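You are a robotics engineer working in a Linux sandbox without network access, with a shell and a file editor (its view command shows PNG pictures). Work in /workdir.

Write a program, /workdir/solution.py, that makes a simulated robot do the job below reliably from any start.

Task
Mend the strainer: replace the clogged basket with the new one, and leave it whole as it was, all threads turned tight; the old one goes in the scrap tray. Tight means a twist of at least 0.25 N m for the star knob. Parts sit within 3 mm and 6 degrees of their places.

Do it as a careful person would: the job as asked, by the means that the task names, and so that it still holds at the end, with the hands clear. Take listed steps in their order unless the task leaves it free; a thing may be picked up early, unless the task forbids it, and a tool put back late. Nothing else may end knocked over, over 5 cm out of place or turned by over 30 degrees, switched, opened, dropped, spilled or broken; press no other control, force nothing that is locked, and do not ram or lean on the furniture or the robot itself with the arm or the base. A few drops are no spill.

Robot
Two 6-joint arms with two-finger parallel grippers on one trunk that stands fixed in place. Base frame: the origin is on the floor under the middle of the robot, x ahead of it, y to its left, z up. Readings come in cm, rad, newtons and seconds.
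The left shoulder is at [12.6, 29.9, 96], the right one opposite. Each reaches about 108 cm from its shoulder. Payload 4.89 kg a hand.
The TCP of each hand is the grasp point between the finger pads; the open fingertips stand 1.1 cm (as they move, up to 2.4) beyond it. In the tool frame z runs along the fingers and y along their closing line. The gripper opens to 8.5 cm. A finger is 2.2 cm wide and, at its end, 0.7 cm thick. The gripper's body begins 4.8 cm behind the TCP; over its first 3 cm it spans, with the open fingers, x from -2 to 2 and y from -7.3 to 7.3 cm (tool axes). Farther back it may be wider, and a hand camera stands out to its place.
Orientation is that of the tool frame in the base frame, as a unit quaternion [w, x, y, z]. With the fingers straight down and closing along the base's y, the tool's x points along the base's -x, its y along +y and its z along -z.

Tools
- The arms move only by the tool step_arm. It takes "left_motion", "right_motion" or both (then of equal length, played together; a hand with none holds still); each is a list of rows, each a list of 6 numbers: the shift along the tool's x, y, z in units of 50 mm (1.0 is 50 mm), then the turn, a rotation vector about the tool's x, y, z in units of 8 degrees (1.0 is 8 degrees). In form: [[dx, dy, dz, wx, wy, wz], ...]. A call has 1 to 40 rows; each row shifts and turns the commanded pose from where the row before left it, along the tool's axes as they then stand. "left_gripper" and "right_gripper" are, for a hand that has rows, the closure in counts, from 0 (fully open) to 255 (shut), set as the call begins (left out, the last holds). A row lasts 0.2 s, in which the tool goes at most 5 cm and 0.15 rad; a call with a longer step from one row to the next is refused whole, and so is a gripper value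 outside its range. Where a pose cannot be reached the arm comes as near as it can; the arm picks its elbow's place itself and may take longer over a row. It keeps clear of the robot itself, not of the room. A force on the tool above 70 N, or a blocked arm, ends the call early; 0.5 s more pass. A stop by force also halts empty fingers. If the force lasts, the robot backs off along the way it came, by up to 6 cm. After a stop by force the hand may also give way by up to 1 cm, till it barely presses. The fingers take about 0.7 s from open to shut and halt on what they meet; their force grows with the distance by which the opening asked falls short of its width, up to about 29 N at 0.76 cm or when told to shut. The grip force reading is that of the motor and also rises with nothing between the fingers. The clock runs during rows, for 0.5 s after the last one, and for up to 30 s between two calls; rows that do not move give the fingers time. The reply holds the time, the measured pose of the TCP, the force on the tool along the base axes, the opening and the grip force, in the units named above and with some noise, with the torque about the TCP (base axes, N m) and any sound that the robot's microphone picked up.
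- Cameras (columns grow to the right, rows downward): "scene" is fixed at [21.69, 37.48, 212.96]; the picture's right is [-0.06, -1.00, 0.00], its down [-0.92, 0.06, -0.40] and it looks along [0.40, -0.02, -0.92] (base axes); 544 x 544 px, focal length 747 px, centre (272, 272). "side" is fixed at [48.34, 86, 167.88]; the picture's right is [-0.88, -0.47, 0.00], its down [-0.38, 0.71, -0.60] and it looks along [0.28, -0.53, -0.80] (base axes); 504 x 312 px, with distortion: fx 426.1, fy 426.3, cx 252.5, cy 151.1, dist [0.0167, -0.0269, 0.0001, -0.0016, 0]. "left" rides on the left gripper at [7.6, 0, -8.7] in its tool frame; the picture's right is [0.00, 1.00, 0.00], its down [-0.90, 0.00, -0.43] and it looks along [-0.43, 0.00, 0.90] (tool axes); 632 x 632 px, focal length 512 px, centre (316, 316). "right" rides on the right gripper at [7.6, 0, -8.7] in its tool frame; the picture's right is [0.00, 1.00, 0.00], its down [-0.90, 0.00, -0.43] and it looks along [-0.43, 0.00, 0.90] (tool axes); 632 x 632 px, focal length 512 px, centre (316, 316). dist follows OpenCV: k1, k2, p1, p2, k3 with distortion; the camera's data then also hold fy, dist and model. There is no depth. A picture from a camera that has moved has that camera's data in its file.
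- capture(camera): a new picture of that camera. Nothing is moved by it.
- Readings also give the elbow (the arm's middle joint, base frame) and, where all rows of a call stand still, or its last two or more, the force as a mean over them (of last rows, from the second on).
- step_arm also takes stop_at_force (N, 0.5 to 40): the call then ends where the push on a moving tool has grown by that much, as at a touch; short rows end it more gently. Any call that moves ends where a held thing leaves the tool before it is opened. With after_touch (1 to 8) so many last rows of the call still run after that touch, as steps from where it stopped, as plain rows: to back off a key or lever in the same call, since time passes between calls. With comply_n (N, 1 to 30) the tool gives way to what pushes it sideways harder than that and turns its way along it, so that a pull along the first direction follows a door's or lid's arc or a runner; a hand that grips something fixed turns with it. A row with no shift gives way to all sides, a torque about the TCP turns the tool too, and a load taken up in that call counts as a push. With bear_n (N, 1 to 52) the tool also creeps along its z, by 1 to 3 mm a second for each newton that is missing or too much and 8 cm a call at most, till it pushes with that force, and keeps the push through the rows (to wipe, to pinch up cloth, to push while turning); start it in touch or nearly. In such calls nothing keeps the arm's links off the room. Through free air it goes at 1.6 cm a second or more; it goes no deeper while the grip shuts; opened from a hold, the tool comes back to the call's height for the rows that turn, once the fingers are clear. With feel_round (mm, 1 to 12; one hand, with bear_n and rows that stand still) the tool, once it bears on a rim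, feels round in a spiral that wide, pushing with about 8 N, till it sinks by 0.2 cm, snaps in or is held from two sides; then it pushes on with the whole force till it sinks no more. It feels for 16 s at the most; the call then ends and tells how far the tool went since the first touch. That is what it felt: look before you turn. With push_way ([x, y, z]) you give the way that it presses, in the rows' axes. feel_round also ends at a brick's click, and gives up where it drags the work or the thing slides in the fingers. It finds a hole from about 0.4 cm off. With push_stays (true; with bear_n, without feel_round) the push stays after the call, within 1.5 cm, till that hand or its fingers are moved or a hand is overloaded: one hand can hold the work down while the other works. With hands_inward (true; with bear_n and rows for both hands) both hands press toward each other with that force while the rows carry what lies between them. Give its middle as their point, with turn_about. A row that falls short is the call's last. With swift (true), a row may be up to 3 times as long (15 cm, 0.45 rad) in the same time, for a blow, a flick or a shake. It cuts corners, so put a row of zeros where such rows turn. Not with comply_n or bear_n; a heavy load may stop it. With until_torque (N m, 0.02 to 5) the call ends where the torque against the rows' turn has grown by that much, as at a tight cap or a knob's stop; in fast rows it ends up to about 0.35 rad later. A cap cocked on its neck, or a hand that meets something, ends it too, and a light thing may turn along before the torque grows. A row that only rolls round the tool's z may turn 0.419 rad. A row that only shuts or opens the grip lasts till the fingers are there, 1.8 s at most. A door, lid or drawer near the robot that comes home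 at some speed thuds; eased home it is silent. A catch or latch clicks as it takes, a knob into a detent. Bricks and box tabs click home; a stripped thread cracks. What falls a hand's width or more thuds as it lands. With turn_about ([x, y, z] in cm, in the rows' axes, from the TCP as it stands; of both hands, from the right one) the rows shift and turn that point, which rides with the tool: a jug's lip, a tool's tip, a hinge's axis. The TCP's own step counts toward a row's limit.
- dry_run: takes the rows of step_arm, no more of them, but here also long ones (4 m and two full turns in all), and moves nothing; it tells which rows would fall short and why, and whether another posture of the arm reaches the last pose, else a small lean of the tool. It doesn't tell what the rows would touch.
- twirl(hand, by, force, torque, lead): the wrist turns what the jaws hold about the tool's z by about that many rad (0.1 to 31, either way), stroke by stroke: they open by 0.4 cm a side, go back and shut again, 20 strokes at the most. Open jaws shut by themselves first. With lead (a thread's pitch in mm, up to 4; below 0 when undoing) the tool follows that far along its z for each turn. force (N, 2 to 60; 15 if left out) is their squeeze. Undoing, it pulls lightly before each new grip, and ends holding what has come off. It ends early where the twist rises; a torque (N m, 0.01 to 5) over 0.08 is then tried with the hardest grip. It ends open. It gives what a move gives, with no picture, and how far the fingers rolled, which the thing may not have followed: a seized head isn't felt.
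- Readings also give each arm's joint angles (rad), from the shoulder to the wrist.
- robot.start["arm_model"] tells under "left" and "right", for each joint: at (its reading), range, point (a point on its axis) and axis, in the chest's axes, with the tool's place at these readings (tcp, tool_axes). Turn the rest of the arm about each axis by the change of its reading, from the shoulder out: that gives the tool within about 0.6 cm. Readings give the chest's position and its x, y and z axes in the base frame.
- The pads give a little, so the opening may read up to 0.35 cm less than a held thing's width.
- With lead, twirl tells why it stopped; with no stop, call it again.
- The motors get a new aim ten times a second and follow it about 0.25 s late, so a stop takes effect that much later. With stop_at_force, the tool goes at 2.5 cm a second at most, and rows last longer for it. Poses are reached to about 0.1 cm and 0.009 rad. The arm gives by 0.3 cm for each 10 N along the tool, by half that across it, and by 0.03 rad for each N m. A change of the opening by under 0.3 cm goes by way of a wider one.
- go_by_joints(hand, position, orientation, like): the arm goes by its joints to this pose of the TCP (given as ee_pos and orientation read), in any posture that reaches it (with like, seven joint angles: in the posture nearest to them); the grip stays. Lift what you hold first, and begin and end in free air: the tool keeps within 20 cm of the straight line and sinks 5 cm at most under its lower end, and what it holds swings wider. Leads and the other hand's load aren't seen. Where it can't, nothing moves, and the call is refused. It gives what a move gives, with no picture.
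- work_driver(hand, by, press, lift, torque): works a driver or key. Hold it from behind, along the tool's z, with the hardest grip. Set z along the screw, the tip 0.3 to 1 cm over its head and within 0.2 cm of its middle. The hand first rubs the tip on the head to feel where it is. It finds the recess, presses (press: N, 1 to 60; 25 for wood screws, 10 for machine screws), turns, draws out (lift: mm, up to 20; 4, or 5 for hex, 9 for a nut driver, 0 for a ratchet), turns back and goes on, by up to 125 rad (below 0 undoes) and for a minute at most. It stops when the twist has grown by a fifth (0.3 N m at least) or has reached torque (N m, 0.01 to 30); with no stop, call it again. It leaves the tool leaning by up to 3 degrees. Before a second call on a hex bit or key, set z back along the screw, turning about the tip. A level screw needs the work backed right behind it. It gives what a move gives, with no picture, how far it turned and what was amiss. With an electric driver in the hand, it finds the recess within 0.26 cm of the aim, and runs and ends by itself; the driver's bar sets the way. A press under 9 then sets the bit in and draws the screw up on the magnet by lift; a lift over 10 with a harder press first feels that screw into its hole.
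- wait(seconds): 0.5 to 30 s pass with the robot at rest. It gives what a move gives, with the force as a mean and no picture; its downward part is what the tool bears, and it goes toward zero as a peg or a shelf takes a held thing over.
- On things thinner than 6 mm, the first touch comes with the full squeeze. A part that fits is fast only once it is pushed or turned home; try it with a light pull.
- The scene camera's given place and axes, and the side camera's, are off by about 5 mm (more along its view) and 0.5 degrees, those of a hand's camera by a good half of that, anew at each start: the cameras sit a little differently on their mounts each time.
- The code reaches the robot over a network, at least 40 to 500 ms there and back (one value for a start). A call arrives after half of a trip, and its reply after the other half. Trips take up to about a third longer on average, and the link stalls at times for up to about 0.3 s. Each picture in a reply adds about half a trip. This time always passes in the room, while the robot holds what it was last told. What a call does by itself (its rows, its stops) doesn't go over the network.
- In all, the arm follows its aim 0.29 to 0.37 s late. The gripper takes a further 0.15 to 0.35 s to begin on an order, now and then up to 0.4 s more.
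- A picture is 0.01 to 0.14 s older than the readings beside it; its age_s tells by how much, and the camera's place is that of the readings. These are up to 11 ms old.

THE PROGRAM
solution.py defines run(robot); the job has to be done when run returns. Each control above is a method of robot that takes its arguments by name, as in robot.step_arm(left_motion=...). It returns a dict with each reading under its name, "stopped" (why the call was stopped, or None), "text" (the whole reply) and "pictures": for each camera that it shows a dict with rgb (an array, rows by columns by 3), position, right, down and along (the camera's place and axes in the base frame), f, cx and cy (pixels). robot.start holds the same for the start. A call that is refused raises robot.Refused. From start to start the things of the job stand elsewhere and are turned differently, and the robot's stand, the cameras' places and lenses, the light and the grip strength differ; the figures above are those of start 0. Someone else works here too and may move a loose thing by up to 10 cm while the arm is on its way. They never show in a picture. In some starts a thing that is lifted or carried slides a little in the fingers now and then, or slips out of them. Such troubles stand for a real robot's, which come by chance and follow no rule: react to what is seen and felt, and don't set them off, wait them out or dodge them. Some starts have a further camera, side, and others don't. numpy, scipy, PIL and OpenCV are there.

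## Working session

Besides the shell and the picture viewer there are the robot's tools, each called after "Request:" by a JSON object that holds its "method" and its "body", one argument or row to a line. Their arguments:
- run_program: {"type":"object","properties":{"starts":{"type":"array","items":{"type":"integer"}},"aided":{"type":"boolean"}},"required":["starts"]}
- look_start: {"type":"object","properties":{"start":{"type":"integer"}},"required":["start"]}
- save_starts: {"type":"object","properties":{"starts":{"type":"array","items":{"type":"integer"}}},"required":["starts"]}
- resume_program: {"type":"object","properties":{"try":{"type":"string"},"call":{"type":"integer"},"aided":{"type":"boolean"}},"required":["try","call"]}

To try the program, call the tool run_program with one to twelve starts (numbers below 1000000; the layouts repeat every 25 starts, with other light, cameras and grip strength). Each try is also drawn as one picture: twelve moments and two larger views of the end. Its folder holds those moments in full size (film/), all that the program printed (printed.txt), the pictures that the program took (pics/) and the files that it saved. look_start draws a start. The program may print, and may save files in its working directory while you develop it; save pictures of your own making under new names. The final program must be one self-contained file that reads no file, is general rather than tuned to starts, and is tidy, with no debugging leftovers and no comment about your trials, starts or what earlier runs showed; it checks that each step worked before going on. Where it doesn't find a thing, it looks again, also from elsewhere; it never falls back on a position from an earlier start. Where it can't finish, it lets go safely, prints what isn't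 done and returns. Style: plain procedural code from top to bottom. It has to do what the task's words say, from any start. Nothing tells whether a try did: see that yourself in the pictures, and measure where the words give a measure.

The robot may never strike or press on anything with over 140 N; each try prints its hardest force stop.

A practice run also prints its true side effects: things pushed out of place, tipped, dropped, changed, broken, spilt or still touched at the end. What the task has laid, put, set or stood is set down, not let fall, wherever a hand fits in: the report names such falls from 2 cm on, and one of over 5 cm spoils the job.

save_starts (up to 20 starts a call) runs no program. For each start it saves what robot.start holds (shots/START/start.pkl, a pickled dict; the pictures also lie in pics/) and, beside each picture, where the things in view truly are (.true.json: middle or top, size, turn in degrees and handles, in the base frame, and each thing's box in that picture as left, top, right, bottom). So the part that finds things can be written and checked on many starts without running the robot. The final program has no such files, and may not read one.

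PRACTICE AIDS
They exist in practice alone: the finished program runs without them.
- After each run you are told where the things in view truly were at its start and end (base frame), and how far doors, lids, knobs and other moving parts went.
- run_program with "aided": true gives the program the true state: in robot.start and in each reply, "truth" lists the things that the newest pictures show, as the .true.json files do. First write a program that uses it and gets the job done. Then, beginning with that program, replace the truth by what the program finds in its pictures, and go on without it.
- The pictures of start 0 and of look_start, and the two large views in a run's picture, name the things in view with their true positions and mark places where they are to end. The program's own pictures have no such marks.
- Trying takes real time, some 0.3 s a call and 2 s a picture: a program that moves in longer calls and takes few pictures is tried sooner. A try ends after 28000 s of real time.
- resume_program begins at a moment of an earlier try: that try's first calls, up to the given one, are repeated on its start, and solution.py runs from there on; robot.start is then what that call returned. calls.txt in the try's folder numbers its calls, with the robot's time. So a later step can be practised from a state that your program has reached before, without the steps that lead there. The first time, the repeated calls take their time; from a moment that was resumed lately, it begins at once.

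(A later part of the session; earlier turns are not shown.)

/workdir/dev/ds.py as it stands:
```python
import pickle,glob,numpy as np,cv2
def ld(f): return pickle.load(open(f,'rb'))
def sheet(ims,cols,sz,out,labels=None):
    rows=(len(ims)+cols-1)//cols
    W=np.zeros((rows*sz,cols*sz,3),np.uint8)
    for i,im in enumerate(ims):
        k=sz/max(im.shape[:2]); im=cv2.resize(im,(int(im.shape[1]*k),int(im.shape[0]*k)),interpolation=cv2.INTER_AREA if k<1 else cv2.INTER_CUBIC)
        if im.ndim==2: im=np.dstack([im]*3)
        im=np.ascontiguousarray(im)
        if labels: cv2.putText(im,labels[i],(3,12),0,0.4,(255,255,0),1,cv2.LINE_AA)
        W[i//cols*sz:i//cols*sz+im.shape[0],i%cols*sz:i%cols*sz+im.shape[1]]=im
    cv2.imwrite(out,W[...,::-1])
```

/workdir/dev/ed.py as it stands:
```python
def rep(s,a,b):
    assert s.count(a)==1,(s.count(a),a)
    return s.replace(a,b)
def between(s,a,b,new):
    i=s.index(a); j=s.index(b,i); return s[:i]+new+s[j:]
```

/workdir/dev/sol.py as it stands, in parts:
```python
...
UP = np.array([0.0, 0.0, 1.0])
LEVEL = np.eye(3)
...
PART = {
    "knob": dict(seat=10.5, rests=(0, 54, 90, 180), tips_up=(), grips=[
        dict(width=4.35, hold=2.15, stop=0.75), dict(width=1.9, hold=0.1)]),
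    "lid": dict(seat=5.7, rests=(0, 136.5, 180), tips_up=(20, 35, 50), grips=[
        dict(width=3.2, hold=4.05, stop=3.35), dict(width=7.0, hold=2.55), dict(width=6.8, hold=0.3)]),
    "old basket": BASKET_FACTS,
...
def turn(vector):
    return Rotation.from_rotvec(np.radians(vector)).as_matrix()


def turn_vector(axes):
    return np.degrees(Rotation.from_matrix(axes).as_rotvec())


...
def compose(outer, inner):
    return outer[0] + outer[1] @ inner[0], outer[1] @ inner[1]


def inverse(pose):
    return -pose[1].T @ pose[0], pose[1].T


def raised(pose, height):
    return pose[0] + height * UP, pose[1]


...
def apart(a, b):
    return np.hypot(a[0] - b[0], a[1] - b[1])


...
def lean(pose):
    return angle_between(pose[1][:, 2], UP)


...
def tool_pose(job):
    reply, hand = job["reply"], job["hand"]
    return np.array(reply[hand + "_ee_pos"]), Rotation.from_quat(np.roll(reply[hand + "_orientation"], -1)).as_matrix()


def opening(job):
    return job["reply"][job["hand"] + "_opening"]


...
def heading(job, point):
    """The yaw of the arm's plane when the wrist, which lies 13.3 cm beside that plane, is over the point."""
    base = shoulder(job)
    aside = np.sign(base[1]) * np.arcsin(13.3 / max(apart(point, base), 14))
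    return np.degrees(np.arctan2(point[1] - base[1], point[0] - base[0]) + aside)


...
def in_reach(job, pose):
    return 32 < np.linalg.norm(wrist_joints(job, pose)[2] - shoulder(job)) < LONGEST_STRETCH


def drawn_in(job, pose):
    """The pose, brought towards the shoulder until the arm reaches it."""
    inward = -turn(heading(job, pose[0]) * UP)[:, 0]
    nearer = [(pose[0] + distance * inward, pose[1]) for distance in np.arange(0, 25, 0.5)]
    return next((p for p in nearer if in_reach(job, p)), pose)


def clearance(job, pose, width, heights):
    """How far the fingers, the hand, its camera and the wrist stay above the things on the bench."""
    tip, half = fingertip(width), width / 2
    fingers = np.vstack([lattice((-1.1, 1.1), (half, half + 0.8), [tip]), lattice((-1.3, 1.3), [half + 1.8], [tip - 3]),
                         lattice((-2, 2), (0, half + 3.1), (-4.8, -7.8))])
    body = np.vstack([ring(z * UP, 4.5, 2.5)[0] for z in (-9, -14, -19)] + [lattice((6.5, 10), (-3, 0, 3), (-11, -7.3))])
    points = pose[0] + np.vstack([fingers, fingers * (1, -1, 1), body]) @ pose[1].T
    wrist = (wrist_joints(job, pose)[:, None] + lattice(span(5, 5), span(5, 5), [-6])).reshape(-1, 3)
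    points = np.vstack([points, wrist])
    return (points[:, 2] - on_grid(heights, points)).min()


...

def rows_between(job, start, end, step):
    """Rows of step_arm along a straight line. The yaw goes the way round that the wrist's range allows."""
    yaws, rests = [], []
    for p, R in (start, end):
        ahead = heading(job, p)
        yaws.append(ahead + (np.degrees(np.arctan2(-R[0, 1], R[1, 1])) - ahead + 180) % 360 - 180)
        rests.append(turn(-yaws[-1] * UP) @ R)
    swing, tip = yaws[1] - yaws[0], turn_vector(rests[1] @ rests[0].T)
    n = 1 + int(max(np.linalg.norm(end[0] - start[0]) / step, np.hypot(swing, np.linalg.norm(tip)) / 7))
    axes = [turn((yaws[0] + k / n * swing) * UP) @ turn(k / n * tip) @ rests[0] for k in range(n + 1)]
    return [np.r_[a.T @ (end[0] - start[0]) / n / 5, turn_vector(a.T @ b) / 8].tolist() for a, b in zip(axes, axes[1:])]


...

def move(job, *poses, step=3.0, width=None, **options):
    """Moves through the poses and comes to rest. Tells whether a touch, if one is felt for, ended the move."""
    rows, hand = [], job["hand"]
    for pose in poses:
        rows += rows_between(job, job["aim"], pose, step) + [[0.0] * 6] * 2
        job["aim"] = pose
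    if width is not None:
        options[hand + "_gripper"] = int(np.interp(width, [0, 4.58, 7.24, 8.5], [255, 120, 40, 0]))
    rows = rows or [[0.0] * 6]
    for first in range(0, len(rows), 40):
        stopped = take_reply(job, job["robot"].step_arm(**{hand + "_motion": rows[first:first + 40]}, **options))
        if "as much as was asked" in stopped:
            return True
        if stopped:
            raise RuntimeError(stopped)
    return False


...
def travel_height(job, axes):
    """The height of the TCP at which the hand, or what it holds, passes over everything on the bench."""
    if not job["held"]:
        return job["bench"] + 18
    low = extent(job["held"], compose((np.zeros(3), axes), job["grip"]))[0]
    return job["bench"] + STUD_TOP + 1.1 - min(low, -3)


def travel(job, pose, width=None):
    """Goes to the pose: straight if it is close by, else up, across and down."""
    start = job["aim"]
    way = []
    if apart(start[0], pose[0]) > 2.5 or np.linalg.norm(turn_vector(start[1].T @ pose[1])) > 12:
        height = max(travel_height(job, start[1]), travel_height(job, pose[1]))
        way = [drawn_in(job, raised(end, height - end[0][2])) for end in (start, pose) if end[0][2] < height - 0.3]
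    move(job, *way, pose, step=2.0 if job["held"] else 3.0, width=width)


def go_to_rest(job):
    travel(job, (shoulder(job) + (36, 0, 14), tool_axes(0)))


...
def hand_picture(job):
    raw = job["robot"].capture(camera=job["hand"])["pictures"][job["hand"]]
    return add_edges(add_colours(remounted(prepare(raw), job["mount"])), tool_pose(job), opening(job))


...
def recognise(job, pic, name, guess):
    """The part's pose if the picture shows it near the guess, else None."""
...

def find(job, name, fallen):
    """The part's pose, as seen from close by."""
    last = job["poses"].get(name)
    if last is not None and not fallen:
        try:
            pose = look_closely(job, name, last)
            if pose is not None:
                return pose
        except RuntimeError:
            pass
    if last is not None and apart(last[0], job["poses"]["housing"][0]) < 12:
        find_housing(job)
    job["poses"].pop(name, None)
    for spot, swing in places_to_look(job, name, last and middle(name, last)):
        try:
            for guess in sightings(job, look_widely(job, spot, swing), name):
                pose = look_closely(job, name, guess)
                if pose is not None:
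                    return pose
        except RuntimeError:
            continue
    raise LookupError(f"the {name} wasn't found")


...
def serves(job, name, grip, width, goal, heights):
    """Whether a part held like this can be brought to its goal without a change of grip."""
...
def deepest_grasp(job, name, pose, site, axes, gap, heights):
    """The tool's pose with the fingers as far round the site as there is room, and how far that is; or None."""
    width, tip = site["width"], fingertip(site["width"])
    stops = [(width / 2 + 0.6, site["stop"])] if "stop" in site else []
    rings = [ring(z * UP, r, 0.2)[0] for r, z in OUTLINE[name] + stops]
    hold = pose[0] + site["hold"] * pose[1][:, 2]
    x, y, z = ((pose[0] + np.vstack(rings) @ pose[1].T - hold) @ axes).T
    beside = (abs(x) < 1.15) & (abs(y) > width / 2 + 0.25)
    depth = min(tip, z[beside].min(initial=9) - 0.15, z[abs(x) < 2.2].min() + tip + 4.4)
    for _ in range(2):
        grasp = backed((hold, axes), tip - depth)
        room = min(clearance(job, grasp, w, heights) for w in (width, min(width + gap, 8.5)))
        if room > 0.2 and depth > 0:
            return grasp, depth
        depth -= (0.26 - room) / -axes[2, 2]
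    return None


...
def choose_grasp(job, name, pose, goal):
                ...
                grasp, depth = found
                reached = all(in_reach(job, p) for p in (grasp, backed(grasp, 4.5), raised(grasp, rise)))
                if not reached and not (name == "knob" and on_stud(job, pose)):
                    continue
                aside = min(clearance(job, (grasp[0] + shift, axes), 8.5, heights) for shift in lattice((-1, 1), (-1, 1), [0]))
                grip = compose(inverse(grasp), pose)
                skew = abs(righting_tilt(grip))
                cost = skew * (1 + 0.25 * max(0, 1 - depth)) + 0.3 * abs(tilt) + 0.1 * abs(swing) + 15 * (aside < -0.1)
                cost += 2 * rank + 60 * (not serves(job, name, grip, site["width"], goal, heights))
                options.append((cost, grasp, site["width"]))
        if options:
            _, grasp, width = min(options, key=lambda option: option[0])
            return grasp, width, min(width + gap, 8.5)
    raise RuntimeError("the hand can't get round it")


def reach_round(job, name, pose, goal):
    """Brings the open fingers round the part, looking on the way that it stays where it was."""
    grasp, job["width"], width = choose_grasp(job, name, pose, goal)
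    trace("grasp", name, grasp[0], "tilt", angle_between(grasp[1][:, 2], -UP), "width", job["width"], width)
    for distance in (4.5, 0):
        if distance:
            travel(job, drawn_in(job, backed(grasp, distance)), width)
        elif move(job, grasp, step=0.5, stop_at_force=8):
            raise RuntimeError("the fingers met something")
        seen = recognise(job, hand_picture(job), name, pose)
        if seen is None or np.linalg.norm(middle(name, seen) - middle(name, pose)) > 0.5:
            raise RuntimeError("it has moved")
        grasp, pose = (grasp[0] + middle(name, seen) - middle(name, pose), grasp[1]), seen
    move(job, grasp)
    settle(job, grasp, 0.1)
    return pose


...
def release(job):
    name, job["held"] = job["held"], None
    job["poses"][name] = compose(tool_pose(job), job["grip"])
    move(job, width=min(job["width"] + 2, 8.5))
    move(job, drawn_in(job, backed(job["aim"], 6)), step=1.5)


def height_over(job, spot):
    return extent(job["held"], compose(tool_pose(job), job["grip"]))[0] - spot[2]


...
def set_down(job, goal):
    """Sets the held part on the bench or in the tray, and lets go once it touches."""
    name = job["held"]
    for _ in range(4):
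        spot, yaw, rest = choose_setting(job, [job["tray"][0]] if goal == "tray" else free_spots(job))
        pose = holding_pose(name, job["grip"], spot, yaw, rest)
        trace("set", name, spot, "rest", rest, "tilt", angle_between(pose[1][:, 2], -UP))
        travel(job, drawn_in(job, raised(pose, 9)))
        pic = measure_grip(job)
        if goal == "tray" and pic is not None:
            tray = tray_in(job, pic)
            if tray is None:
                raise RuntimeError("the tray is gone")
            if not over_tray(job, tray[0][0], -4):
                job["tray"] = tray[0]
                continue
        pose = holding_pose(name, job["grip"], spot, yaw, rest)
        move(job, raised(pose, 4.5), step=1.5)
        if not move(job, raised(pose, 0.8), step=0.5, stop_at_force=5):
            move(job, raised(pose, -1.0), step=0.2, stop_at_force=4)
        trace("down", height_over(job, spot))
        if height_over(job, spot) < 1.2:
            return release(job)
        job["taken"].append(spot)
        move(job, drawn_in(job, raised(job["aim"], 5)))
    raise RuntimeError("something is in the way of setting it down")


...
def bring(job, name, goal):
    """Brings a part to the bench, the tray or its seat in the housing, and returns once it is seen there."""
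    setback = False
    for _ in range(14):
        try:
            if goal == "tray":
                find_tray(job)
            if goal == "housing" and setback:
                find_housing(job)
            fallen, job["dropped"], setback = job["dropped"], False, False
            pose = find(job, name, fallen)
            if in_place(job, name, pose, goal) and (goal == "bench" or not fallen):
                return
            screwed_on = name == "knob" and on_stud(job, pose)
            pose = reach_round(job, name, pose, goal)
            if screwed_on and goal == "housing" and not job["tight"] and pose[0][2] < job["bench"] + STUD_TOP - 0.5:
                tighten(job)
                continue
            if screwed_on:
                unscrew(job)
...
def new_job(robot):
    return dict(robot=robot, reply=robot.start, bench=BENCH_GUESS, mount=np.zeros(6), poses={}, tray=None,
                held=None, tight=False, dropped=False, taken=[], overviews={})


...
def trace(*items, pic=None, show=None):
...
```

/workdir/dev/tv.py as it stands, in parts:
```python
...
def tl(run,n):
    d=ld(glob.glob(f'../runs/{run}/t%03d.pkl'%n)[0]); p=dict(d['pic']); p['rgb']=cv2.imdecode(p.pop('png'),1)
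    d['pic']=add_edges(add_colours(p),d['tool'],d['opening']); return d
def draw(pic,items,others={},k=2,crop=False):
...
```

View /tmp/v/a.png

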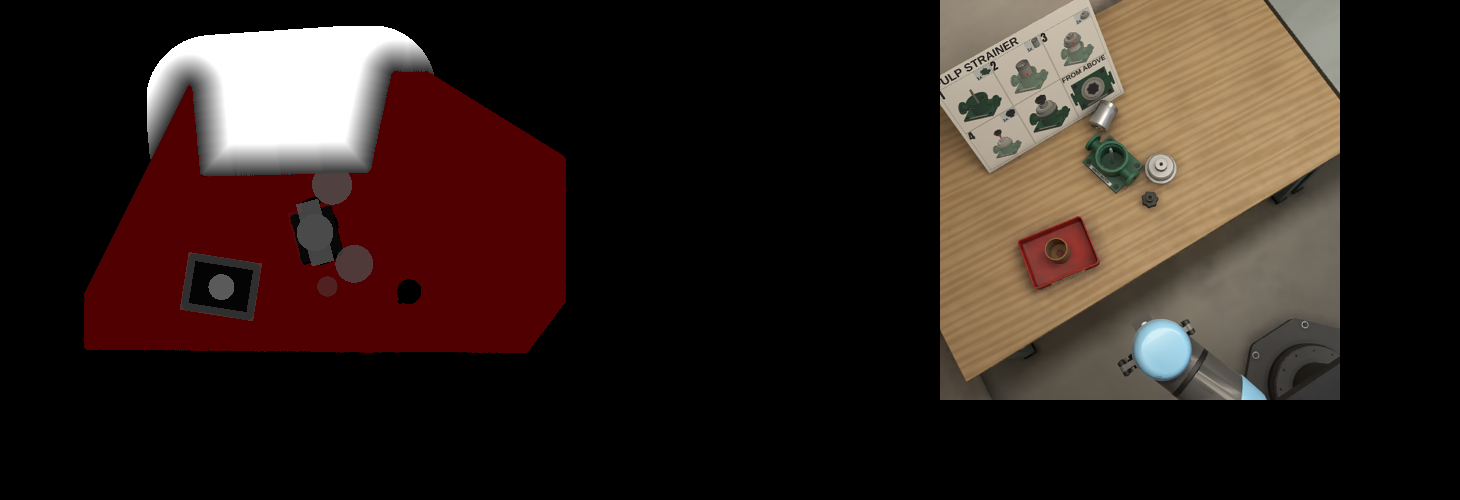

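```bash
cd /workdir/dev; python - <<'E'
from ed import *
s=open('part2.py').read()
s=between(s,'def rows_between(','def move(','''def poses_between(job, start, end, step):
    """Poses along a straight line, with both ends. The yaw goes the way round that the wrist's range allows."""
    yaws, rests = [], []
    for p, R in (start, end):
        ahead = heading(job, p)
        yaws.append(ahead + (np.degrees(np.arctan2(-R[0, 1], R[1, 1])) - ahead + 180) % 360 - 180)
        rests.append(turn(-yaws[-1] * UP) @ R)
    shift, swing, tip = end[0] - start[0], yaws[1] - yaws[0], turn_vector(rests[1] @ rests[0].T)
    n = 1 + int(max(np.linalg.norm(shift) / step, np.hypot(swing, np.linalg.norm(tip)) / 7))
    return [(start[0] + k * shift, turn((yaws[0] + k * swing) * UP) @ turn(k * tip) @ rests[0])
            for k in np.linspace(0, 1, n + 1)]


def rows_along(poses):
    steps = [compose(inverse(a), b) for a, b in zip(poses, poses[1:])]
    return [[*(shift / 5), *(turn_vector(axes) / 8)] for shift, axes in steps]


def close_to(a, b, distance, angle):
    return np.linalg.norm(a[0] - b[0]) < distance and np.linalg.norm(turn_vector(a[1].T @ b[1])) < angle


def take_reply(job, reply):
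    """Notes the readings and tells why the call ended early, if it did. A lost part is a setback."""
    job["reply"] = reply
    stopped = reply["stopped"] or ""
    if "out of reach" in reply["text"] and not stopped:
        trace("short", tool_pose(job)[0], job["aim"][0])
        stopped = "" if close_to(tool_pose(job), job["aim"], 0.4, 1.5) else "the arm doesn't reach"
        job["aim"] = tool_pose(job)
    if stopped:
        job["aim"] = tool_pose(job)
    if job["held"] and ("left the tool" in stopped or opening(job) < job["width"] - 0.8):
        trace("slip", job["held"], tool_pose(job)[0], opening(job), stopped)
        job["poses"][job["held"]] = compose(tool_pose(job), job["grip"])
        job["held"], job["dropped"] = None, True
        raise RuntimeError("it slipped out of the fingers")
    return stopped


''')
s=rep(s,'''rows += rows_between(job, job["aim"], pose, step) + [[0.0] * 6] * 2''','''rows += rows_along(poses_between(job, job["aim"], pose, step)) + [[0.0] * 6] * 2''')
s=between(s,'def travel(job','def go_to_rest','''def travel(job, pose, width=None):
    """Goes to the pose: straight if it is close by, else up, across within the arm's reach, and down."""
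    start, way = job["aim"], []
    if apart(start[0], pose[0]) > 2.5 or np.linalg.norm(turn_vector(start[1].T @ pose[1])) > 12:
        height = max(travel_height(job, start[1]), travel_height(job, pose[1]))
        first, last = (drawn_in(job, raised(end, max(height - end[0][2], 0))) for end in (start, pose))
        detour = [drawn_in(job, p) for p in poses_between(job, first, last, 3.0)[1:-1:2] if not in_reach(job, p)]
        way = [first] * int(start[0][2] < height - 0.3) + detour + [last] * int(pose[0][2] < height - 0.3)
    move(job, *way, pose, step=2.0 if job["held"] else 3.0, width=width)


''')
s=rep(s,'for z in (-9, -14, -19)]','for z in (-9, -11, -13, -16, -19)]')
s=rep(s,'''        if room > 0.2 and depth > 0:
            return grasp, depth
        depth -= (0.26 - room) / -axes[2, 2]
''','''        if room > 0.2:
            return (grasp, depth) if depth > 0.1 else None
        depth -= (0.26 - room) / -axes[2, 2]
''')
s=rep(s,'''                cost += 2 * rank + 60 * (not serves(job, name, grip, site["width"], goal, heights))
''','''                cost += 2 * rank + 60 * (not serves(job, name, grip, site["width"], goal, heights))
                cost += 25 * sum(close_to(grasp, earlier, 1.5, 18) for earlier in job["tried"])
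''')
s=rep(s,'''    trace("grasp", name''','''    job["tried"].append(grasp)
    trace("grasp", name''')
s=rep(s,'''        seen = recognise(job, hand_picture(job), name, pose)
        if seen is None or''','''        seen = recognise(job, hand_picture(job), name, pose) or (None if distance else pose)
        if seen is None or''')
s=rep(s,'''        if height_over(job, spot) < 1.2:
            return release(job)
''','''        if height_over(job, spot) < 1.2:
            release(job)
            if abs(rest) in PART[name]["tips_up"]:
                job["poses"][name] = spot, LEVEL
            return
''')
s=rep(s,'''def find(job, name, fallen):
    """The part's pose, as seen from close by."""
    last = job["poses"].get(name)
    if last is not None and not fallen:''','''def find(job, name, disturbed):
    """The part's pose, as seen from close by."""
    last = job["poses"].get(name)
    if last is not None and not disturbed:''')
s=rep(s,'''    setback = False
    for _ in range(14):''','''    setback, job["tried"] = False, []
    for _ in range(14):''')
s=rep(s,'''            fallen, job["dropped"], setback = job["dropped"], False, False
            pose = find(job, name, fallen)
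''','''            pose = find(job, name, setback)
            fallen, job["dropped"], setback = job["dropped"], False, False
''')
s=rep(s,'dropped=False, taken=[],','dropped=False, taken=[], tried=[],')
open('part2.py','w').write(s)
E
grep -n "rows_between" *.py | grep -v "_v1\|^sol.py"; cat part1.py part2.py trace.py > sol.py; python pl.py; cp sol.py ../solution.py; sed -n 1,60p tst3.py
```

```text
016_start4005 new basket [96.9 24.8 76.7] [ 0.53 -0.85 -0.03] ahead -2 card at 0.0
  {'width': 5.4, 'hold': 6.2, 'stop': 5.15} []
  {'width': 5.4, 'hold': 5.0} []
  {'width': 5.4, 'hold': 1.9} []
  {'width': 6.9, 'hold': 3.45, 'endwise': True} []
016_start4013 lid [76.1 19.3 78.3] [-0.7  -0.16 -0.7 ] ahead -8 card at 0.0
  {'width': 3.2, 'hold': 4.05, 'stop': 3.35} []
  {'width': 7.0, 'hold': 2.55} ['20/40:d1.0 r1 s-94']
  {'width': 6.8, 'hold': 0.3} []
from ds import *
from sol import *
import json,types,sol
sol.trace=lambda *a,**k:None
ims=[];labs=[]
items=[(f.split('/')[2],ld(f)['pictures']['scene'],{t['name']:t for t in (lambda t:t if isinstance(t,list) else t['things'])(json.load(open(glob.glob(f[:-9]+'pics/*scene*.true.json')[0])))},ld(f)) for f in sorted(glob.glob('../shots/*/start.pkl'),key=lambda f:int(f.split('/')[2]))]
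items=[('r'+f.split('/')[2][9:],ld(f)['pic'],ld(f)['truth'],items[0][3]) for f in sorted(glob.glob('../runs/009*/01_survey.pkl'))]+items
for k,raw,T,st in items:
    job=dict(robot=types.SimpleNamespace(start=st),reply=st,bench=74.,poses={},tray=None,held=None,taken=[],overviews={})
    pic=add_colours(prepare(raw)); hs=housing_spots(pic,74.)
    c=lambda n:np.array(T[n]['centre']) if n in T else np.full(3,np.nan)
    if not hs: print(k,'no housing'); continue
    job['hand']=min(('left','right'),key=lambda h:apart(hs[0],shoulder(job,h)))
    map_bench(job,pic,hs[0]); assembled(job,(np.array([*hs[0],74.]),turn([0,0,T['strainer housing']['yaw']])))
    tr=tray_in(job,pic); job['tray']=tr and tr[0]
    ss=stray_spots(job,pic,'new basket')
    if ss: job['poses']['new basket']=ss[0],LEVEL
    fs=free_spots(job)
    print(k,len(hs),'H %.1f'%apart(hs[0],c('strainer housing')),'T',tr and '%.1f %s'%(apart(tr[0][0],T['scrap']['top']),tr[1]),'B',['%.1f'%apart(s,c('basket')) for s in ss],len(fs))
    if k.isdigit() and int(k)<25:
        assembled(job,(np.array([*c('strainer housing')[:2],74.]),turn([0,0,T['strainer housing']['yaw']]))); job['poses']['new basket']=np.array([*c('basket')[:2],74.]),LEVEL
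        out=[]
        for n,g in [("knob", "bench"), ("lid", "bench"), ("old basket", "tray"),("new basket", "housing"), ("lid", "housing"), ("knob", "housing")]:
          for _ in range(3):
            try:
                P=job['poses'][n]; G,job['width'],_o=choose_grasp(job,n,P,g); job['held']=n; job['grip']=compose(inverse(G),P); ok=serves(job,n,job['grip'],job['width'],g,height_map(job))
                out.append('%s z%.2f t%.0f y%.0f%s'%(n[:3],np.linalg.norm(job['grip'][0]),righting_tilt(job['grip']),np.degrees(np.arctan2(-G[1][0,1],G[1][1,1]))-heading(job,P[0]),'' if ok else ' VIA'))
                if g=='housing' and ok: job['poses'][n]=seat(job,n)
                else:
                    sp,yaw,rest=choose_setting(job,[job['tray'][0]] if g=='tray' and ok else free_spots(job)); job['poses'][n]=sp,LEVEL
                    if rest: out.append('REST')
                job['held']=None
                if ok: break
            except RuntimeError as e: out.append('%s FAIL %s'%(n,e)); job['held']=None; break
        print('     ',' | '.join(out))
    im=np.uint8(top_view(pic,pic['rgb'],74.)*(0.55+0.45*job['area'][...,None])); h=height_map(job)-74
    im[...,2]=np.where(h>0.1,np.clip(100+h*6,0,255),im[...,2]); im=np.ascontiguousarray(im)
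    for i,s in enumerate(fs[:3]): cv2.circle(im,tuple(np.int32((s[:2]-GRID[0,0])/CELL)[::-1]),12-3*i,(0,255,0),2)
    ims.append(im[60:480,150:720][::-1,::-1]); labs.append(k)
sheet([ims[i] for i in (1,3,4,9,16,17,18,20,28,29,31,44)],4,480,'/tmp/v/a.png')
```

```bash
cd /workdir/dev; sed -i 's/taken=\[\],overviews={})/taken=[],tried=[],overviews={})/' tst3.py; sed -i 's/taken=\[\],overviews={}/taken=[],tried=[],overviews={}/' ts.py; timeout 550 python tst3.py | grep "^   " | cut -c1-200
```

```text
      kno z3.12 t0 y0 | lid z5.86 t0 y0 | old z7.34 t0 y0 | new z7.34 t0 y0 | lid z5.86 t0 y0 | kno z3.12 t0 y0
      kno z3.12 t0 y0 | lid z5.86 t0 y0 | old z7.34 t0 y0 | new z7.34 t0 y0 | lid z5.86 t0 y0 | kno z3.12 t0 y0
      kno z3.12 t0 y0 | lid z5.86 t0 y0 | old z7.34 t0 y0 | new z7.50 t10 y0 | lid z5.86 t0 y0 | kno z3.12 t0 y0
      kno z3.12 t0 y-0 | lid z5.86 t0 y-0 | old z7.34 t0 y-0 | new z7.34 t0 y0 | lid z5.86 t0 y0 | kno z3.12 t0 y0
      kno z3.12 t0 y-0 | lid z5.86 t0 y-0 | old z7.43 t5 y-0 | new z7.50 t10 y-0 | lid z5.86 t0 y0 | kno z3.12 t0 y0
      kno z3.12 t0 y0 | lid z5.86 t0 y0 | old z7.34 t0 y0 | new z7.34 t0 y-0 | lid z5.86 t0 y0 | kno z3.12 t0 y0
      kno z3.12 t0 y0 | lid z5.86 t0 y0 | old z7.34 t0 y0 | new z7.34 t0 y0 | lid z5.86 t0 y0 | kno z3.12 t0 y-0
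      kno z3.12 t0 y0 | lid z5.86 t0 y0 | old z7.34 t0 y0 | new z7.50 t10 y-0 | lid z5.86 t0 y0 | kno z3.12 t0 y-0
      kno z3.12 t0 y0 | lid z5.94 t5 y0 | old z7.42 t5 y0 | new z7.42 t5 y0 | lid z5.95 t5 y0 | kno z3.12 t0 y0
      kno z3.12 t0 y0 | lid z5.86 t0 y0 | old z7.42 t5 y0 | new z7.34 t0 y0 | lid z5.86 t0 y0 | kno z3.12 t0 y0
      kno z3.12 t0 y0 | lid z5.86 t0 y0 | old z7.34 t0 y0 | new z7.34 t0 y0 | lid z5.86 t0 y0 | kno z3.12 t0 y0
      kno z3.12 t0 y0 | lid z5.86 t0 y0 | old z7.34 t0 y0 | new z7.34 t0 y-0 | lid z5.86 t0 y0 | kno z3.12 t0 y0
      kno z3.12 t0 y-0 | lid z5.86 t0 y-0 | old z7.57 t15 y-0 | new z7.34 t0 y0 | lid z5.86 t0 y0 | kno z3.12 t0 y0
      kno z3.12 t0 y0 | lid z5.86 t0 y0 | old z7.34 t0 y0 | new z7.34 t0 y-0 | lid z5.86 t0 y0 | kno z3.12 t0 y0
      kno z3.12 t0 y0 | lid z5.86 t0 y0 | old z7.34 t0 y0 | new z7.34 t0 y0 | lid z5.86 t0 y0 | kno z3.12 t0 y0
      kno z3.12 t0 y-0 | lid z5.86 t0 y-0 | old z7.34 t0 y-0 | new z5.00 t30 y-0 VIA | new z7.34 t0 y-0 | lid z5.86 t0 y0 | kno z3.12 t0 y0
      kno z3.12 t0 y0 | lid z5.86 t0 y0 | old z7.34 t0 y0 | new z7.42 t5 y0 | lid z5.86 t0 y0 | kno z3.12 t0 y0
      kno z3.12 t0 y0 | lid z5.86 t0 y0 | old z7.34 t0 y0 | new z7.34 t0 y0 | lid z5.86 t0 y-0 | kno z3.12 t0 y-0
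      kno z3.12 t0 y0 | lid z5.86 t0 y0 | old z7.34 t0 y0 | new z7.34 t0 y0 | lid z5.86 t0 y-0 | kno z3.12 t0 y0
      kno z3.12 t0 y-0 | lid z5.86 t0 y-0 | old z7.34 t0 y-0 | new z7.34 t0 y0 | lid z5.86 t0 y-0 | kno z3.12 t0 y0
      kno z3.12 t0 y0 | lid z5.86 t0 y0 | old z7.34 t0 y0 | new z7.56 t15 y0 | lid z5.86 t0 y0 | kno z3.12 t0 y0
      kno z3.12 t0 y0 | lid z5.86 t0 y0 | old z7.34 t0 y0 | new z7.34 t0 y0 | lid z5.86 t0 y0 | kno z3.12 t0 y-0
      kno z3.12 t0 y0 | lid z5.86 t0 y0 | old z7.34 t0 y0 | new z7.34 t0 y0 | lid z5.86 t0 y0 | kno z3.12 t0 y0
      kno z3.12 t0 y0 | lid z5.86 t0 y0 | old z7.34 t0 y0 | new z7.34 t0 y0 | lid z5.86 t0 y0 | kno z3.12 t0 y0
      kno z3.12 t0 y0 | lid z5.86 t0 y0 | old z7.34 t0 y0 | new z5.00 t35 y0 VIA | new z7.34 t0 y0 | lid z5.86 t0 y-0 | kno z3.12 t0 y0
```

Request:
{"method": "run_program", "body": {
  "starts": [5001,5003,5005,5007,5008,5010,5011,5013,5014,5016,5019,5022]
}}

```text
start 5001: the program ran to its end; ended at 1235 s after 282 calls; force stops 0; side effects: none; picture: runs/020_start5001/film.png
truly, at the start (base frame, cm): strainer housing middle [80.2, 33.0, 79.8], turned -166.0 degrees; basket middle [80.1, 11.7, 77.4], turned -55.0 degrees; strainer lid middle [80.2, 33.0, 82.1], turned -166.0 degrees; star knob middle [80.2, 33.0, 86.0], turned -166.0 degrees; scrap top [80.4, 57.0, 74.4], turned -92.0 degrees
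truly, at the end (base frame, cm): strainer housing middle [80.3, 33.0, 79.8], turned -166.0 degrees; basket middle [80.3, 32.9, 78.7], turned -39.0 degrees; strainer lid middle [80.3, 32.9, 82.1], turned 153.0 degrees; star knob middle [69.3, 17.3, 75.4], turned 109.0 degrees; clogged basket middle [80.4, 57.0, 77.8], turned -149.0 degrees; scrap top [80.4, 57.0, 74.4], turned -92.0 degrees
The lid: it slipped out of the fingers; trying again.
The knob: it slipped out of the fingers; trying again.
The knob: it slipped out of the fingers; trying again.
The knob: the housing isn't to be seen below it; trying again.
The knob: the housing isn't to be seen below it; trying again.
Stopped: the housing is no longer to be seen. Not done: knob to the housing, old basket to the tray.

start 5003: the program ran to its end; ended at 671 s after 163 calls; force stops 0; side effects: none; picture: runs/020_start5003/film.png
truly, at the start (base frame, cm): strainer housing middle [80.3, 28.0, 79.8], turned -65.0 degrees; basket middle [81.9, 6.8, 77.4], turned -22.0 degrees; strainer lid middle [80.3, 28.0, 82.1], turned -65.0 degrees; star knob middle [80.3, 28.0, 86.0], turned -65.0 degrees; scrap top [76.4, 53.9, 74.4], turned -54.0 degrees; scrap tray middle [76.4, 53.9, 76.0], turned -54.0 degrees
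truly, at the end (base frame, cm): strainer housing middle [80.3, 28.0, 79.8], turned -65.0 degrees; basket middle [80.2, 27.9, 78.7], turned -7.0 degrees; strainer lid middle [80.3, 27.9, 82.1], turned -63.0 degrees; star knob middle [80.3, 28.0, 86.0], turned -119.0 degrees; clogged basket middle [76.4, 54.0, 77.8], turned -43.0 degrees; scrap top [76.4, 53.9, 74.4], turned -54.0 degrees
The strainer is mended.

start 5005: the program ran to its end; ended at 661 s after 155 calls; force stops 0; side effects: none; picture: runs/020_start5005/film.png
truly, at the start (base frame, cm): strainer housing middle [86.7, 26.1, 79.8], turned -165.0 degrees; basket middle [71.4, 5.0, 77.4], turned -141.0 degrees; strainer lid middle [86.7, 26.1, 82.1], turned -165.0 degrees; star knob middle [86.7, 26.1, 86.0], turned -165.0 degrees; scrap top [73.1, 49.7, 74.4], turned -99.0 degrees; scrap tray middle [73.1, 49.7, 76.0], turned -99.0 degrees
truly, at the end (base frame, cm): strainer housing middle [86.7, 26.1, 79.8], turned -165.0 degrees; basket middle [86.7, 26.0, 78.7], turned -123.0 degrees; strainer lid middle [86.6, 26.1, 82.1], turned -165.0 degrees; star knob middle [86.7, 26.1, 86.0], turned 166.0 degrees; clogged basket middle [73.1, 49.6, 77.8], turned -146.0 degrees; scrap top [73.1, 49.7, 74.4], turned -99.0 degrees
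The strainer is mended.

start 5007: the program ran to its end; ended at 697 s after 157 calls; force stops 0; side effects: none; picture: runs/020_start5007/film.png
truly, at the start (base frame, cm): strainer housing middle [84.7, 16.7, 79.8], turned -149.0 degrees; basket middle [84.6, -10.9, 77.4], turned -132.0 degrees; strainer lid middle [84.7, 16.7, 82.1], turned -149.0 degrees; star knob middle [84.7, 16.7, 86.0], turned -149.0 degrees; scrap top [88.0, 38.6, 74.4], turned -64.0 degrees
truly, at the end (base frame, cm): strainer housing middle [84.6, 16.7, 79.8], turned -149.0 degrees; basket middle [84.7, 16.6, 78.7], turned -115.0 degrees; strainer lid middle [84.7, 16.7, 82.1], turned -153.0 degrees; star knob middle [84.6, 16.7, 86.0], turned -179.0 degrees; clogged basket middle [88.1, 38.7, 77.8], turned -137.0 degrees; scrap top [88.0, 38.6, 74.4], turned -64.0 degrees
The strainer is mended.

start 5008: the program ran to its end; ended at 698 s after 152 calls; force stops 0; side effects: none; picture: runs/020_start5008/film.png
truly, at the start (base frame, cm): strainer housing middle [92.6, 19.3, 79.8], turned -53.0 degrees; basket middle [75.8, -0.7, 77.4], turned 143.0 degrees; strainer lid middle [92.6, 19.3, 82.1], turned -53.0 degrees; star knob middle [92.6, 19.3, 86.0], turned -53.0 degrees; scrap top [92.0, 50.1, 74.4], turned -77.0 degrees
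truly, at the end (base frame, cm): strainer housing middle [92.6, 19.3, 79.8], turned -53.0 degrees; strainer lid middle [92.6, 19.4, 82.1], turned -53.0 degrees; star knob middle [92.6, 19.3, 86.0], turned -85.0 degrees; clogged basket middle [92.0, 50.1, 77.8], turned -34.0 degrees; scrap top [92.0, 50.1, 74.4], turned -77.0 degrees
The strainer is mended.

start 5010: the program ran to its end; ended at 749 s after 191 calls; force stops 0; side effects: none; picture: runs/020_start5010/film.png
truly, at the start (base frame, cm): strainer housing middle [88.8, 22.7, 79.8], turned -107.0 degrees; basket middle [84.3, 5.1, 77.4], turned 53.0 degrees; strainer lid middle [88.8, 22.7, 82.1], turned -107.0 degrees; star knob middle [88.8, 22.7, 86.0], turned -107.0 degrees; scrap top [74.4, 51.9, 74.4], turned -97.0 degrees; scrap tray middle [74.4, 51.9, 76.0], turned -97.0 degrees
truly, at the end (base frame, cm): strainer housing middle [88.8, 22.7, 79.8], turned -107.0 degrees; basket middle [88.9, 22.6, 78.7], turned 65.0 degrees; strainer lid middle [88.8, 22.8, 82.1], turned -107.0 degrees; star knob middle [88.8, 22.7, 86.0], turned -80.0 degrees; clogged basket middle [74.6, 51.8, 77.8], turned -83.0 degrees; scrap top [74.4, 51.9, 74.4], turned -97.0 degrees
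The knob: it slipped out of the fingers; trying again.
The strainer is mended.

start 5011: the program ran to its end; ended at 752 s after 181 calls; force stops 0; side effects: none; picture: runs/020_start5011/film.png
truly, at the start (base frame, cm): strainer housing middle [90.1, 21.2, 79.8], turned -131.0 degrees; basket middle [80.4, 0.7, 77.4], turned 168.0 degrees; strainer lid middle [90.1, 21.2, 82.1], turned -131.0 degrees; star knob middle [90.1, 21.2, 86.0], turned -131.0 degrees; scrap top [78.1, 44.4, 74.4], turned -65.0 degrees; scrap tray middle [78.1, 44.4, 76.0], turned -65.0 degrees
truly, at the end (base frame, cm): strainer housing middle [90.0, 21.2, 79.8], turned -133.0 degrees; basket middle [90.0, 21.2, 78.7], turned -180.0 degrees; strainer lid middle [90.0, 21.2, 82.1], turned -132.0 degrees; star knob middle [90.0, 21.2, 86.0], turned 4.0 degrees; clogged basket middle [78.2, 44.6, 77.8], turned -112.0 degrees; scrap top [78.1, 44.4, 74.4], turned -65.0 degrees
The knob: it slipped out of the fingers; trying again.
The strainer is mended.

start 5013: the program ran to its end; ended at 798 s after 214 calls; force stops 0; side effects: none; picture: runs/020_start5013/film.png
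truly, at the start (base frame, cm): strainer housing middle [86.9, 24.3, 79.8], turned -89.0 degrees; basket middle [77.6, -0.7, 77.4], turned -96.0 degrees; strainer lid middle [86.9, 24.3, 82.1], turned -89.0 degrees; star knob middle [86.9, 24.3, 86.0], turned -89.0 degrees; scrap top [83.0, 45.2, 74.4], turned -107.0 degrees; scrap tray middle [83.0, 45.2, 76.0], turned -107.0 degrees
truly, at the end (base frame, cm): strainer housing middle [86.9, 24.4, 79.8], turned -89.0 degrees; basket middle [87.0, 24.3, 78.7], turned 27.0 degrees; strainer lid middle [87.0, 24.4, 82.1], turned -90.0 degrees; star knob middle [86.9, 24.4, 86.0], turned -124.0 degrees; clogged basket middle [83.0, 45.2, 77.8], turned -75.0 degrees; scrap top [83.0, 45.2, 74.4], turned -107.0 degrees
The new basket: it has moved; trying again.
The new basket: it slipped out of the fingers; trying again.
The new basket: it slipped out of the fingers; trying again.
The strainer is mended.

start 5014: the program ran to its end; ended at 665 s after 156 calls; force stops 0; side effects: none; picture: runs/020_start5014/film.png
truly, at the start (base frame, cm): strainer housing middle [81.8, 31.5, 79.8], turned -73.0 degrees; basket middle [77.3, 4.7, 77.4], turned 178.0 degrees; strainer lid middle [81.8, 31.5, 82.1], turned -73.0 degrees; star knob middle [81.8, 31.5, 86.0], turned -73.0 degrees; scrap top [76.7, 62.4, 74.4], turned -81.0 degrees
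truly, at the end (base frame, cm): strainer housing middle [81.8, 31.5, 79.8], turned -73.0 degrees; basket middle [81.8, 31.5, 78.7], turned -162.0 degrees; strainer lid middle [81.7, 31.5, 82.1], turned -73.0 degrees; star knob middle [81.8, 31.5, 86.0], turned -105.0 degrees; clogged basket middle [76.8, 62.5, 77.8], turned -48.0 degrees; scrap top [76.7, 62.4, 74.4], turned -81.0 degrees
The strainer is mended.

start 5016: the program ran to its end; ended at 649 s after 153 calls; force stops 0; side effects: none; picture: runs/020_start5016/film.png
truly, at the start (base frame, cm): strainer housing middle [80.7, 25.3, 79.8], turned -147.0 degrees; basket middle [83.3, -9.6, 77.4], turned 111.0 degrees; strainer lid middle [80.7, 25.3, 82.1], turned -147.0 degrees; star knob middle [80.7, 25.3, 86.0], turned -147.0 degrees; scrap top [78.1, 47.3, 74.4], turned -78.0 degrees; scrap tray middle [78.1, 47.3, 76.0], turned -78.0 degrees
truly, at the end (base frame, cm): strainer housing middle [80.6, 25.4, 79.8], turned -146.0 degrees; basket middle [80.6, 25.3, 78.7], turned 135.0 degrees; strainer lid middle [80.7, 25.4, 82.1], turned -146.0 degrees; star knob middle [80.7, 25.4, 86.0], turned -176.0 degrees; clogged basket middle [78.2, 47.4, 77.8], turned -130.0 degrees; scrap top [78.1, 47.3, 74.4], turned -78.0 degrees
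The strainer is mended.

start 5019: the program ran to its end; ended at 681 s after 160 calls; force stops 0; side effects: none; picture: runs/020_start5019/film.png
truly, at the start (base frame, cm): strainer housing middle [85.2, 24.8, 79.8], turned -131.0 degrees; basket middle [83.7, 2.9, 77.4], turned -77.0 degrees; strainer lid middle [85.2, 24.8, 82.1], turned -131.0 degrees; star knob middle [85.2, 24.8, 86.0], turned -131.0 degrees; scrap top [87.5, 50.6, 74.4], turned -126.0 degrees; scrap tray middle [87.5, 50.6, 76.0], turned -126.0 degrees
truly, at the end (base frame, cm): strainer housing middle [85.2, 24.8, 79.8], turned -131.0 degrees; basket middle [85.3, 24.8, 78.7], turned -62.0 degrees; strainer lid middle [85.3, 24.8, 82.1], turned -131.0 degrees; star knob middle [85.2, 24.8, 86.0], turned -171.0 degrees; clogged basket middle [87.5, 50.5, 77.8], turned -112.0 degrees; scrap top [87.5, 50.6, 74.4], turned -126.0 degrees
The knob: it has moved; trying again.
The strainer is mended.

start 5022: the program ran to its end; ended at 665 s after 151 calls; force stops 0; side effects: none; picture: runs/020_start5022/film.png
truly, at the start (base frame, cm): strainer housing middle [88.4, 30.6, 79.8], turned -41.0 degrees; basket middle [73.6, 8.4, 77.4], turned -49.0 degrees; strainer lid middle [88.4, 30.6, 82.1], turned -41.0 degrees; star knob middle [88.4, 30.6, 86.0], turned -41.0 degrees; scrap top [80.1, 51.7, 74.4], turned -95.0 degrees
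truly, at the end (base frame, cm): strainer housing middle [88.4, 30.6, 79.8], turned -41.0 degrees; basket middle [88.5, 30.7, 78.7], turned -31.0 degrees; strainer lid middle [88.4, 30.7, 82.1], turned -40.0 degrees; star knob middle [88.4, 30.6, 86.0], turned -79.0 degrees; clogged basket middle [80.1, 51.8, 77.8], turned -21.0 degrees; scrap top [80.1, 51.7, 74.4], turned -95.0 degrees
The strainer is mended.
```

```bash
cd /workdir/runs; echo 5001; awk '/== knob housing/{f=1} f' 020_start5001/trace.txt | cut -c1-170; for r in 5010 5011; do echo $r; grep -B7 -A3 "slip knob" 020_start$r/trace.txt | cut -c1-170; done; grep -h "pulled\|started\|short" 020_*/trace.txt | cut -c1-100
```

```text
5001
  568 == knob housing
  573 near knob 0.80 [68.19 18.53 74.06] 0.23 #38
  573 grasp knob [68.19 18.54 77.20] tilt 0.00 width 4.35 6.35
  576 near knob 0.75 [68.19 18.56 74.05] 0.18 #39
  580 near knob 0.74 [68.16 18.56 74.04] 0.21 #40
  590 slip knob [68.15 18.45 89.92] 0.01 stopped in row 14 (left hand): the held thing left the tool; the commanded pose is now the measured one
  590 !! it slipped out of the fingers
  599 housing 0.82 [-0.02 0.01 0.00]
  603 wide knob ((0.59 [76.79 17.66 74.83] 54.78)) #41
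  608 near knob 0.66 [77.03 17.24 74.77] 52.62 #42
  608 grasp knob [79.26 17.79 77.34] tilt 25.00 width 4.35 6.35
  613 near knob 0.73 [77.08 17.27 74.74] 52.41 #43
  617 near knob 0.65 [77.07 17.25 74.77] 52.37 #44
  626 set knob [69.50 17.00 74.03] rest 0 tilt 27.33
  631 slip knob [69.01 17.14 86.31] 0.00 stopped in row 15 (left hand): the held thing left the tool; the commanded pose is now the measured one
  631 !! it slipped out of the fingers
  642 housing 0.82 [-0.00 -0.00 0.00]
  645 wide knob ((0.73 [69.73 17.06 74.11] 1.07)) #45
  650 near knob 0.77 [69.71 17.06 74.08] 0.37 #46
  650 grasp knob [69.69 17.07 77.21] tilt 0.00 width 4.35 6.35
  653 near knob 0.75 [69.67 17.08 74.06] 0.07 #47
  658 near knob 0.73 [69.69 17.07 74.06] 0.19 #48
  670 held knob 0.69 [80.38 32.92 86.87] 0.86 [0.02 0.03 3.19] #49
  670 housing 0.73 [0.03 0.02 0.00]
  674 lined [-0.02 -0.03 0.07]
  677 touch -0.04 [-0.02 -0.03 -1.19] (-4.00 -1.00 1.60)
  682 started [80.21 32.86 88.42] (-7.70 -1.70 5.00)
  685 pulled True 11.19
  754 twirl [80.17 32.93 88.30] None (fingers rolled: 16.057 strokes: 6)
  754 near knob 0.74 [80.40 33.01 84.98] 4.41 #50
  754 housing 0.72 [0.00 -0.01 0.00]
  827 twirl [80.35 32.91 87.94] None (fingers rolled: 15.708 strokes: 6)
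  827 near knob 0.65 [80.46 33.04 84.78] 7.66 #51
  827 housing 0.61 [0.03 -0.05 0.00]
  868 twirl [80.25 32.99 87.96] the twist at the wrist rose to the torque asked for (strokes: 4 stopped: the twist at the wrist rose to the torque asked for)
  872 near knob 0.66 [80.29 32.99 84.74] 7.63 #52
  872 housing 0.50 [-0.09 0.07 0.00]
  872 grasp knob [80.27 32.99 87.86] tilt 0.52 width 4.35 6.35
  875 near knob 0.67 [80.29 32.95 84.67] 7.63 #53
  875 housing 0.34 [0.07 0.01 0.00]
  879 near knob 0.67 [80.28 32.95 84.66] 7.62 #54
  879 housing 0.36 [0.06 0.04 0.00]
  950 twirl [80.22 32.97 88.12] None (fingers rolled: -12.06 strokes: 6)
 1018 twirl [80.26 32.93 88.50] None (fingers rolled: -12.566 strokes: 5)
 1087 twirl [80.27 32.95 88.92] None (fingers rolled: -12.566 strokes: 5)
 1106 twirl [80.27 33.00 89.42] it has come off its thread and is still held (strokes: 2 stopped: it has come off its thread and is still held)
 1114 held knob 0.73 [80.41 33.10 86.69] 1.40 [-0.05 0.05 3.65] #55
 1114 housing 0.36 [0.08 0.01 0.00]
 1114 !! the housing isn't to be seen below it
 1118 set knob [69.50 17.00 74.03] rest 0 tilt 0.48
 1122 held knob 0.72 [69.57 16.99 83.05] 0.61 [-0.09 0.05 3.68] #56
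 1131 down -0.03
 1139 housing 0.38 [-0.00 0.04 0.00]
 1139 housing 0.38 [-0.00 0.03 0.00]
 1145 housing 0.32 [-0.33 0.76 0.00]
 1145 housing 0.37 [-0.11 0.69 0.00]
 1153 housing 0.42 [-0.00 0.01 0.00]
 1157 wide knob ((0.73 [69.60 16.90 74.11] 1.06)) #57
 1162 near knob 0.80 [69.60 16.90 74.06] 0.39 #58
 1162 grasp knob [69.59 16.90 77.20] tilt 0.00 width 4.35 6.35
 1168 near knob 0.75 [69.59 16.89 74.06] 0.04 #59
 1172 near knob 0.75 [69.58 16.88 74.04] 0.17 #60
 1185 held knob 0.71 [80.33 33.12 86.83] 0.47 [-0.09 -0.00 3.27] #61
 1185 housing 0.24 [0.47 -0.18 0.00]
 1185 !! the housing isn't to be seen below it
 1188 set knob [69.50 17.25 74.03] rest 0 tilt 0.09
 1192 held knob 0.72 [69.27 17.27 83.03] 0.20 [-0.12 0.05 3.27] #62
 1201 down -0.03
 1209 housing 0.29 [1.03 -0.39 0.00]
 1209 housing 0.23 [4.60 1.44 0.00]
 1215 housing 0.31 [-0.04 0.91 0.00]
 1215 housing 0.19 [1.62 4.80 0.00]
 1222 housing 0.34 [0.77 -0.96 0.00]
 1222 housing 0.25 [0.28 -4.62 0.00]
5010
   36 housing 0.79 [-0.05 0.01 0.00]
   39 near knob 0.71 [88.77 22.89 84.52] 0.06 #3
   39 housing 0.76 [0.01 0.01 0.00]
  117 twirl [88.81 22.68 88.03] None (fingers rolled: -15.184 strokes: 6)
  184 twirl [88.81 22.68 88.47] None (fingers rolled: -12.566 strokes: 5)
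  248 twirl [88.82 22.69 89.37] it has come off its thread and is still held (strokes: 5 stopped: it has come off its thread and is still held)
  249 set knob [73.00 27.50 73.98] rest 0 tilt 0.26
  256 slip knob [73.03 27.52 86.31] 0.00 stopped in row 28 (left hand): the held thing left the tool; the commanded pose is now the measured one
  256 !! it slipped out of the fingers
  265 wide knob ((0.71 [68.21 31.13 76.87] 178.95)) #4
  268 near knob 0.65 [68.19 31.17 76.88] 179.24 #5
5011
   36 housing 0.80 [-0.02 0.01 0.00]
   39 near knob 0.72 [90.01 21.30 84.50] 0.10 #3
   39 housing 0.80 [-0.03 -0.00 0.00]
  117 twirl [90.10 21.18 88.13] None (fingers rolled: -15.184 strokes: 6)
  184 twirl [90.11 21.19 88.38] None (fingers rolled: -12.566 strokes: 5)
  250 twirl [90.00 21.21 89.22] it has come off its thread and is still held (strokes: 5 stopped: it has come off its thread and is still held)
  251 set knob [72.50 13.25 73.96] rest 0 tilt 0.57
  258 slip knob [72.51 13.18 86.91] 0.01 stopped in row 29 (left hand): the held thing left the tool; the commanded pose is now the measured one
  258 !! it slipped out of the fingers
  266 wide knob ((0.73 [80.50 10.21 76.71] 178.78) (0.36 [82.58 -1.11 75.85] 89.48)) #4
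  271 near knob 0.69 [80.37 10.31 76.85] 179.19 #5
  682 started [80.21 32.86 88.42] (-7.70 -1.70 5.00)
  685 pulled True 11.19
  476 started [80.31 27.91 88.31] (-4.00 3.20 3.90)
  479 pulled True 11.23
  470 started [86.60 26.08 88.42] (-3.60 -3.50 4.20)
  472 pulled True 11.22
  499 started [84.74 16.71 88.45] (11.20 -3.70 4.40)
  500 pulled True 11.31
  492 started [92.62 19.38 88.38] (1.40 6.00 4.80)
  495 pulled True 11.25
  557 started [88.89 22.82 88.73] (7.60 -6.30 3.60)
  559 pulled True 11.25
  553 started [90.18 21.27 88.37] (0.20 -3.90 5.30)
  556 pulled True 11.23
  600 started [86.99 24.39 88.42] (4.40 1.70 4.10)
  602 pulled True 11.26
  472 started [81.76 31.53 88.26] (-7.40 2.30 3.90)
  475 pulled True 11.24
  458 started [80.77 25.50 88.33] (1.70 2.80 3.10)
  460 pulled True 11.23
  484 started [85.30 24.92 88.28] (2.10 4.70 4.20)
  486 pulled True 11.24
  473 started [88.48 30.71 88.44] (-1.10 3.40 5.40)
  476 pulled True 11.24
```

```bash
cd /workdir/dev; python - <<'E'
from tv import *
ims=[];labs=[]
for n in (49,50,51,52,54,61):
    d=tl('020_start5001',n); h=d['poses']['housing']
    ims.append(draw(d['pic'],[d['show'],('housing',h)],d['poses'])); labs.append('#%d yaw %.1f'%(n,turn_vector(h[1])[2]))
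    print(n,h[0].round(2),turn_vector(h[1]).round(1),d['poses']['lid'][0].round(2),lean(d['poses']['lid']))
sheet(ims,3,520,'/tmp/v/a.png',labs)
E
```

```text
49 [80.32 32.98 74.03] [ 0.  0. 14.] [80.34 32.93 79.75] 2.402130512196186
50 [80.35 33.   74.03] [ 0.  0. 14.] [80.37 32.95 79.74] 4.3192652333454875
51 [80.36 32.99 74.03] [ 0.  0. 14.] [80.37 32.95 79.71] 7.563879478888075
52 [80.39 32.94 74.03] [ 0.   0.  14.3] [80.4  32.89 79.61] 13.113842540373518
54 [80.3  33.01 74.03] [ 0.   0.  13.8] [80.31 32.96 79.32] 22.54255189756235
61 [80.29 33.02 74.03] [ 0.   0.  13.6] [80.3  32.98 78.54] 38.02989796403475
```

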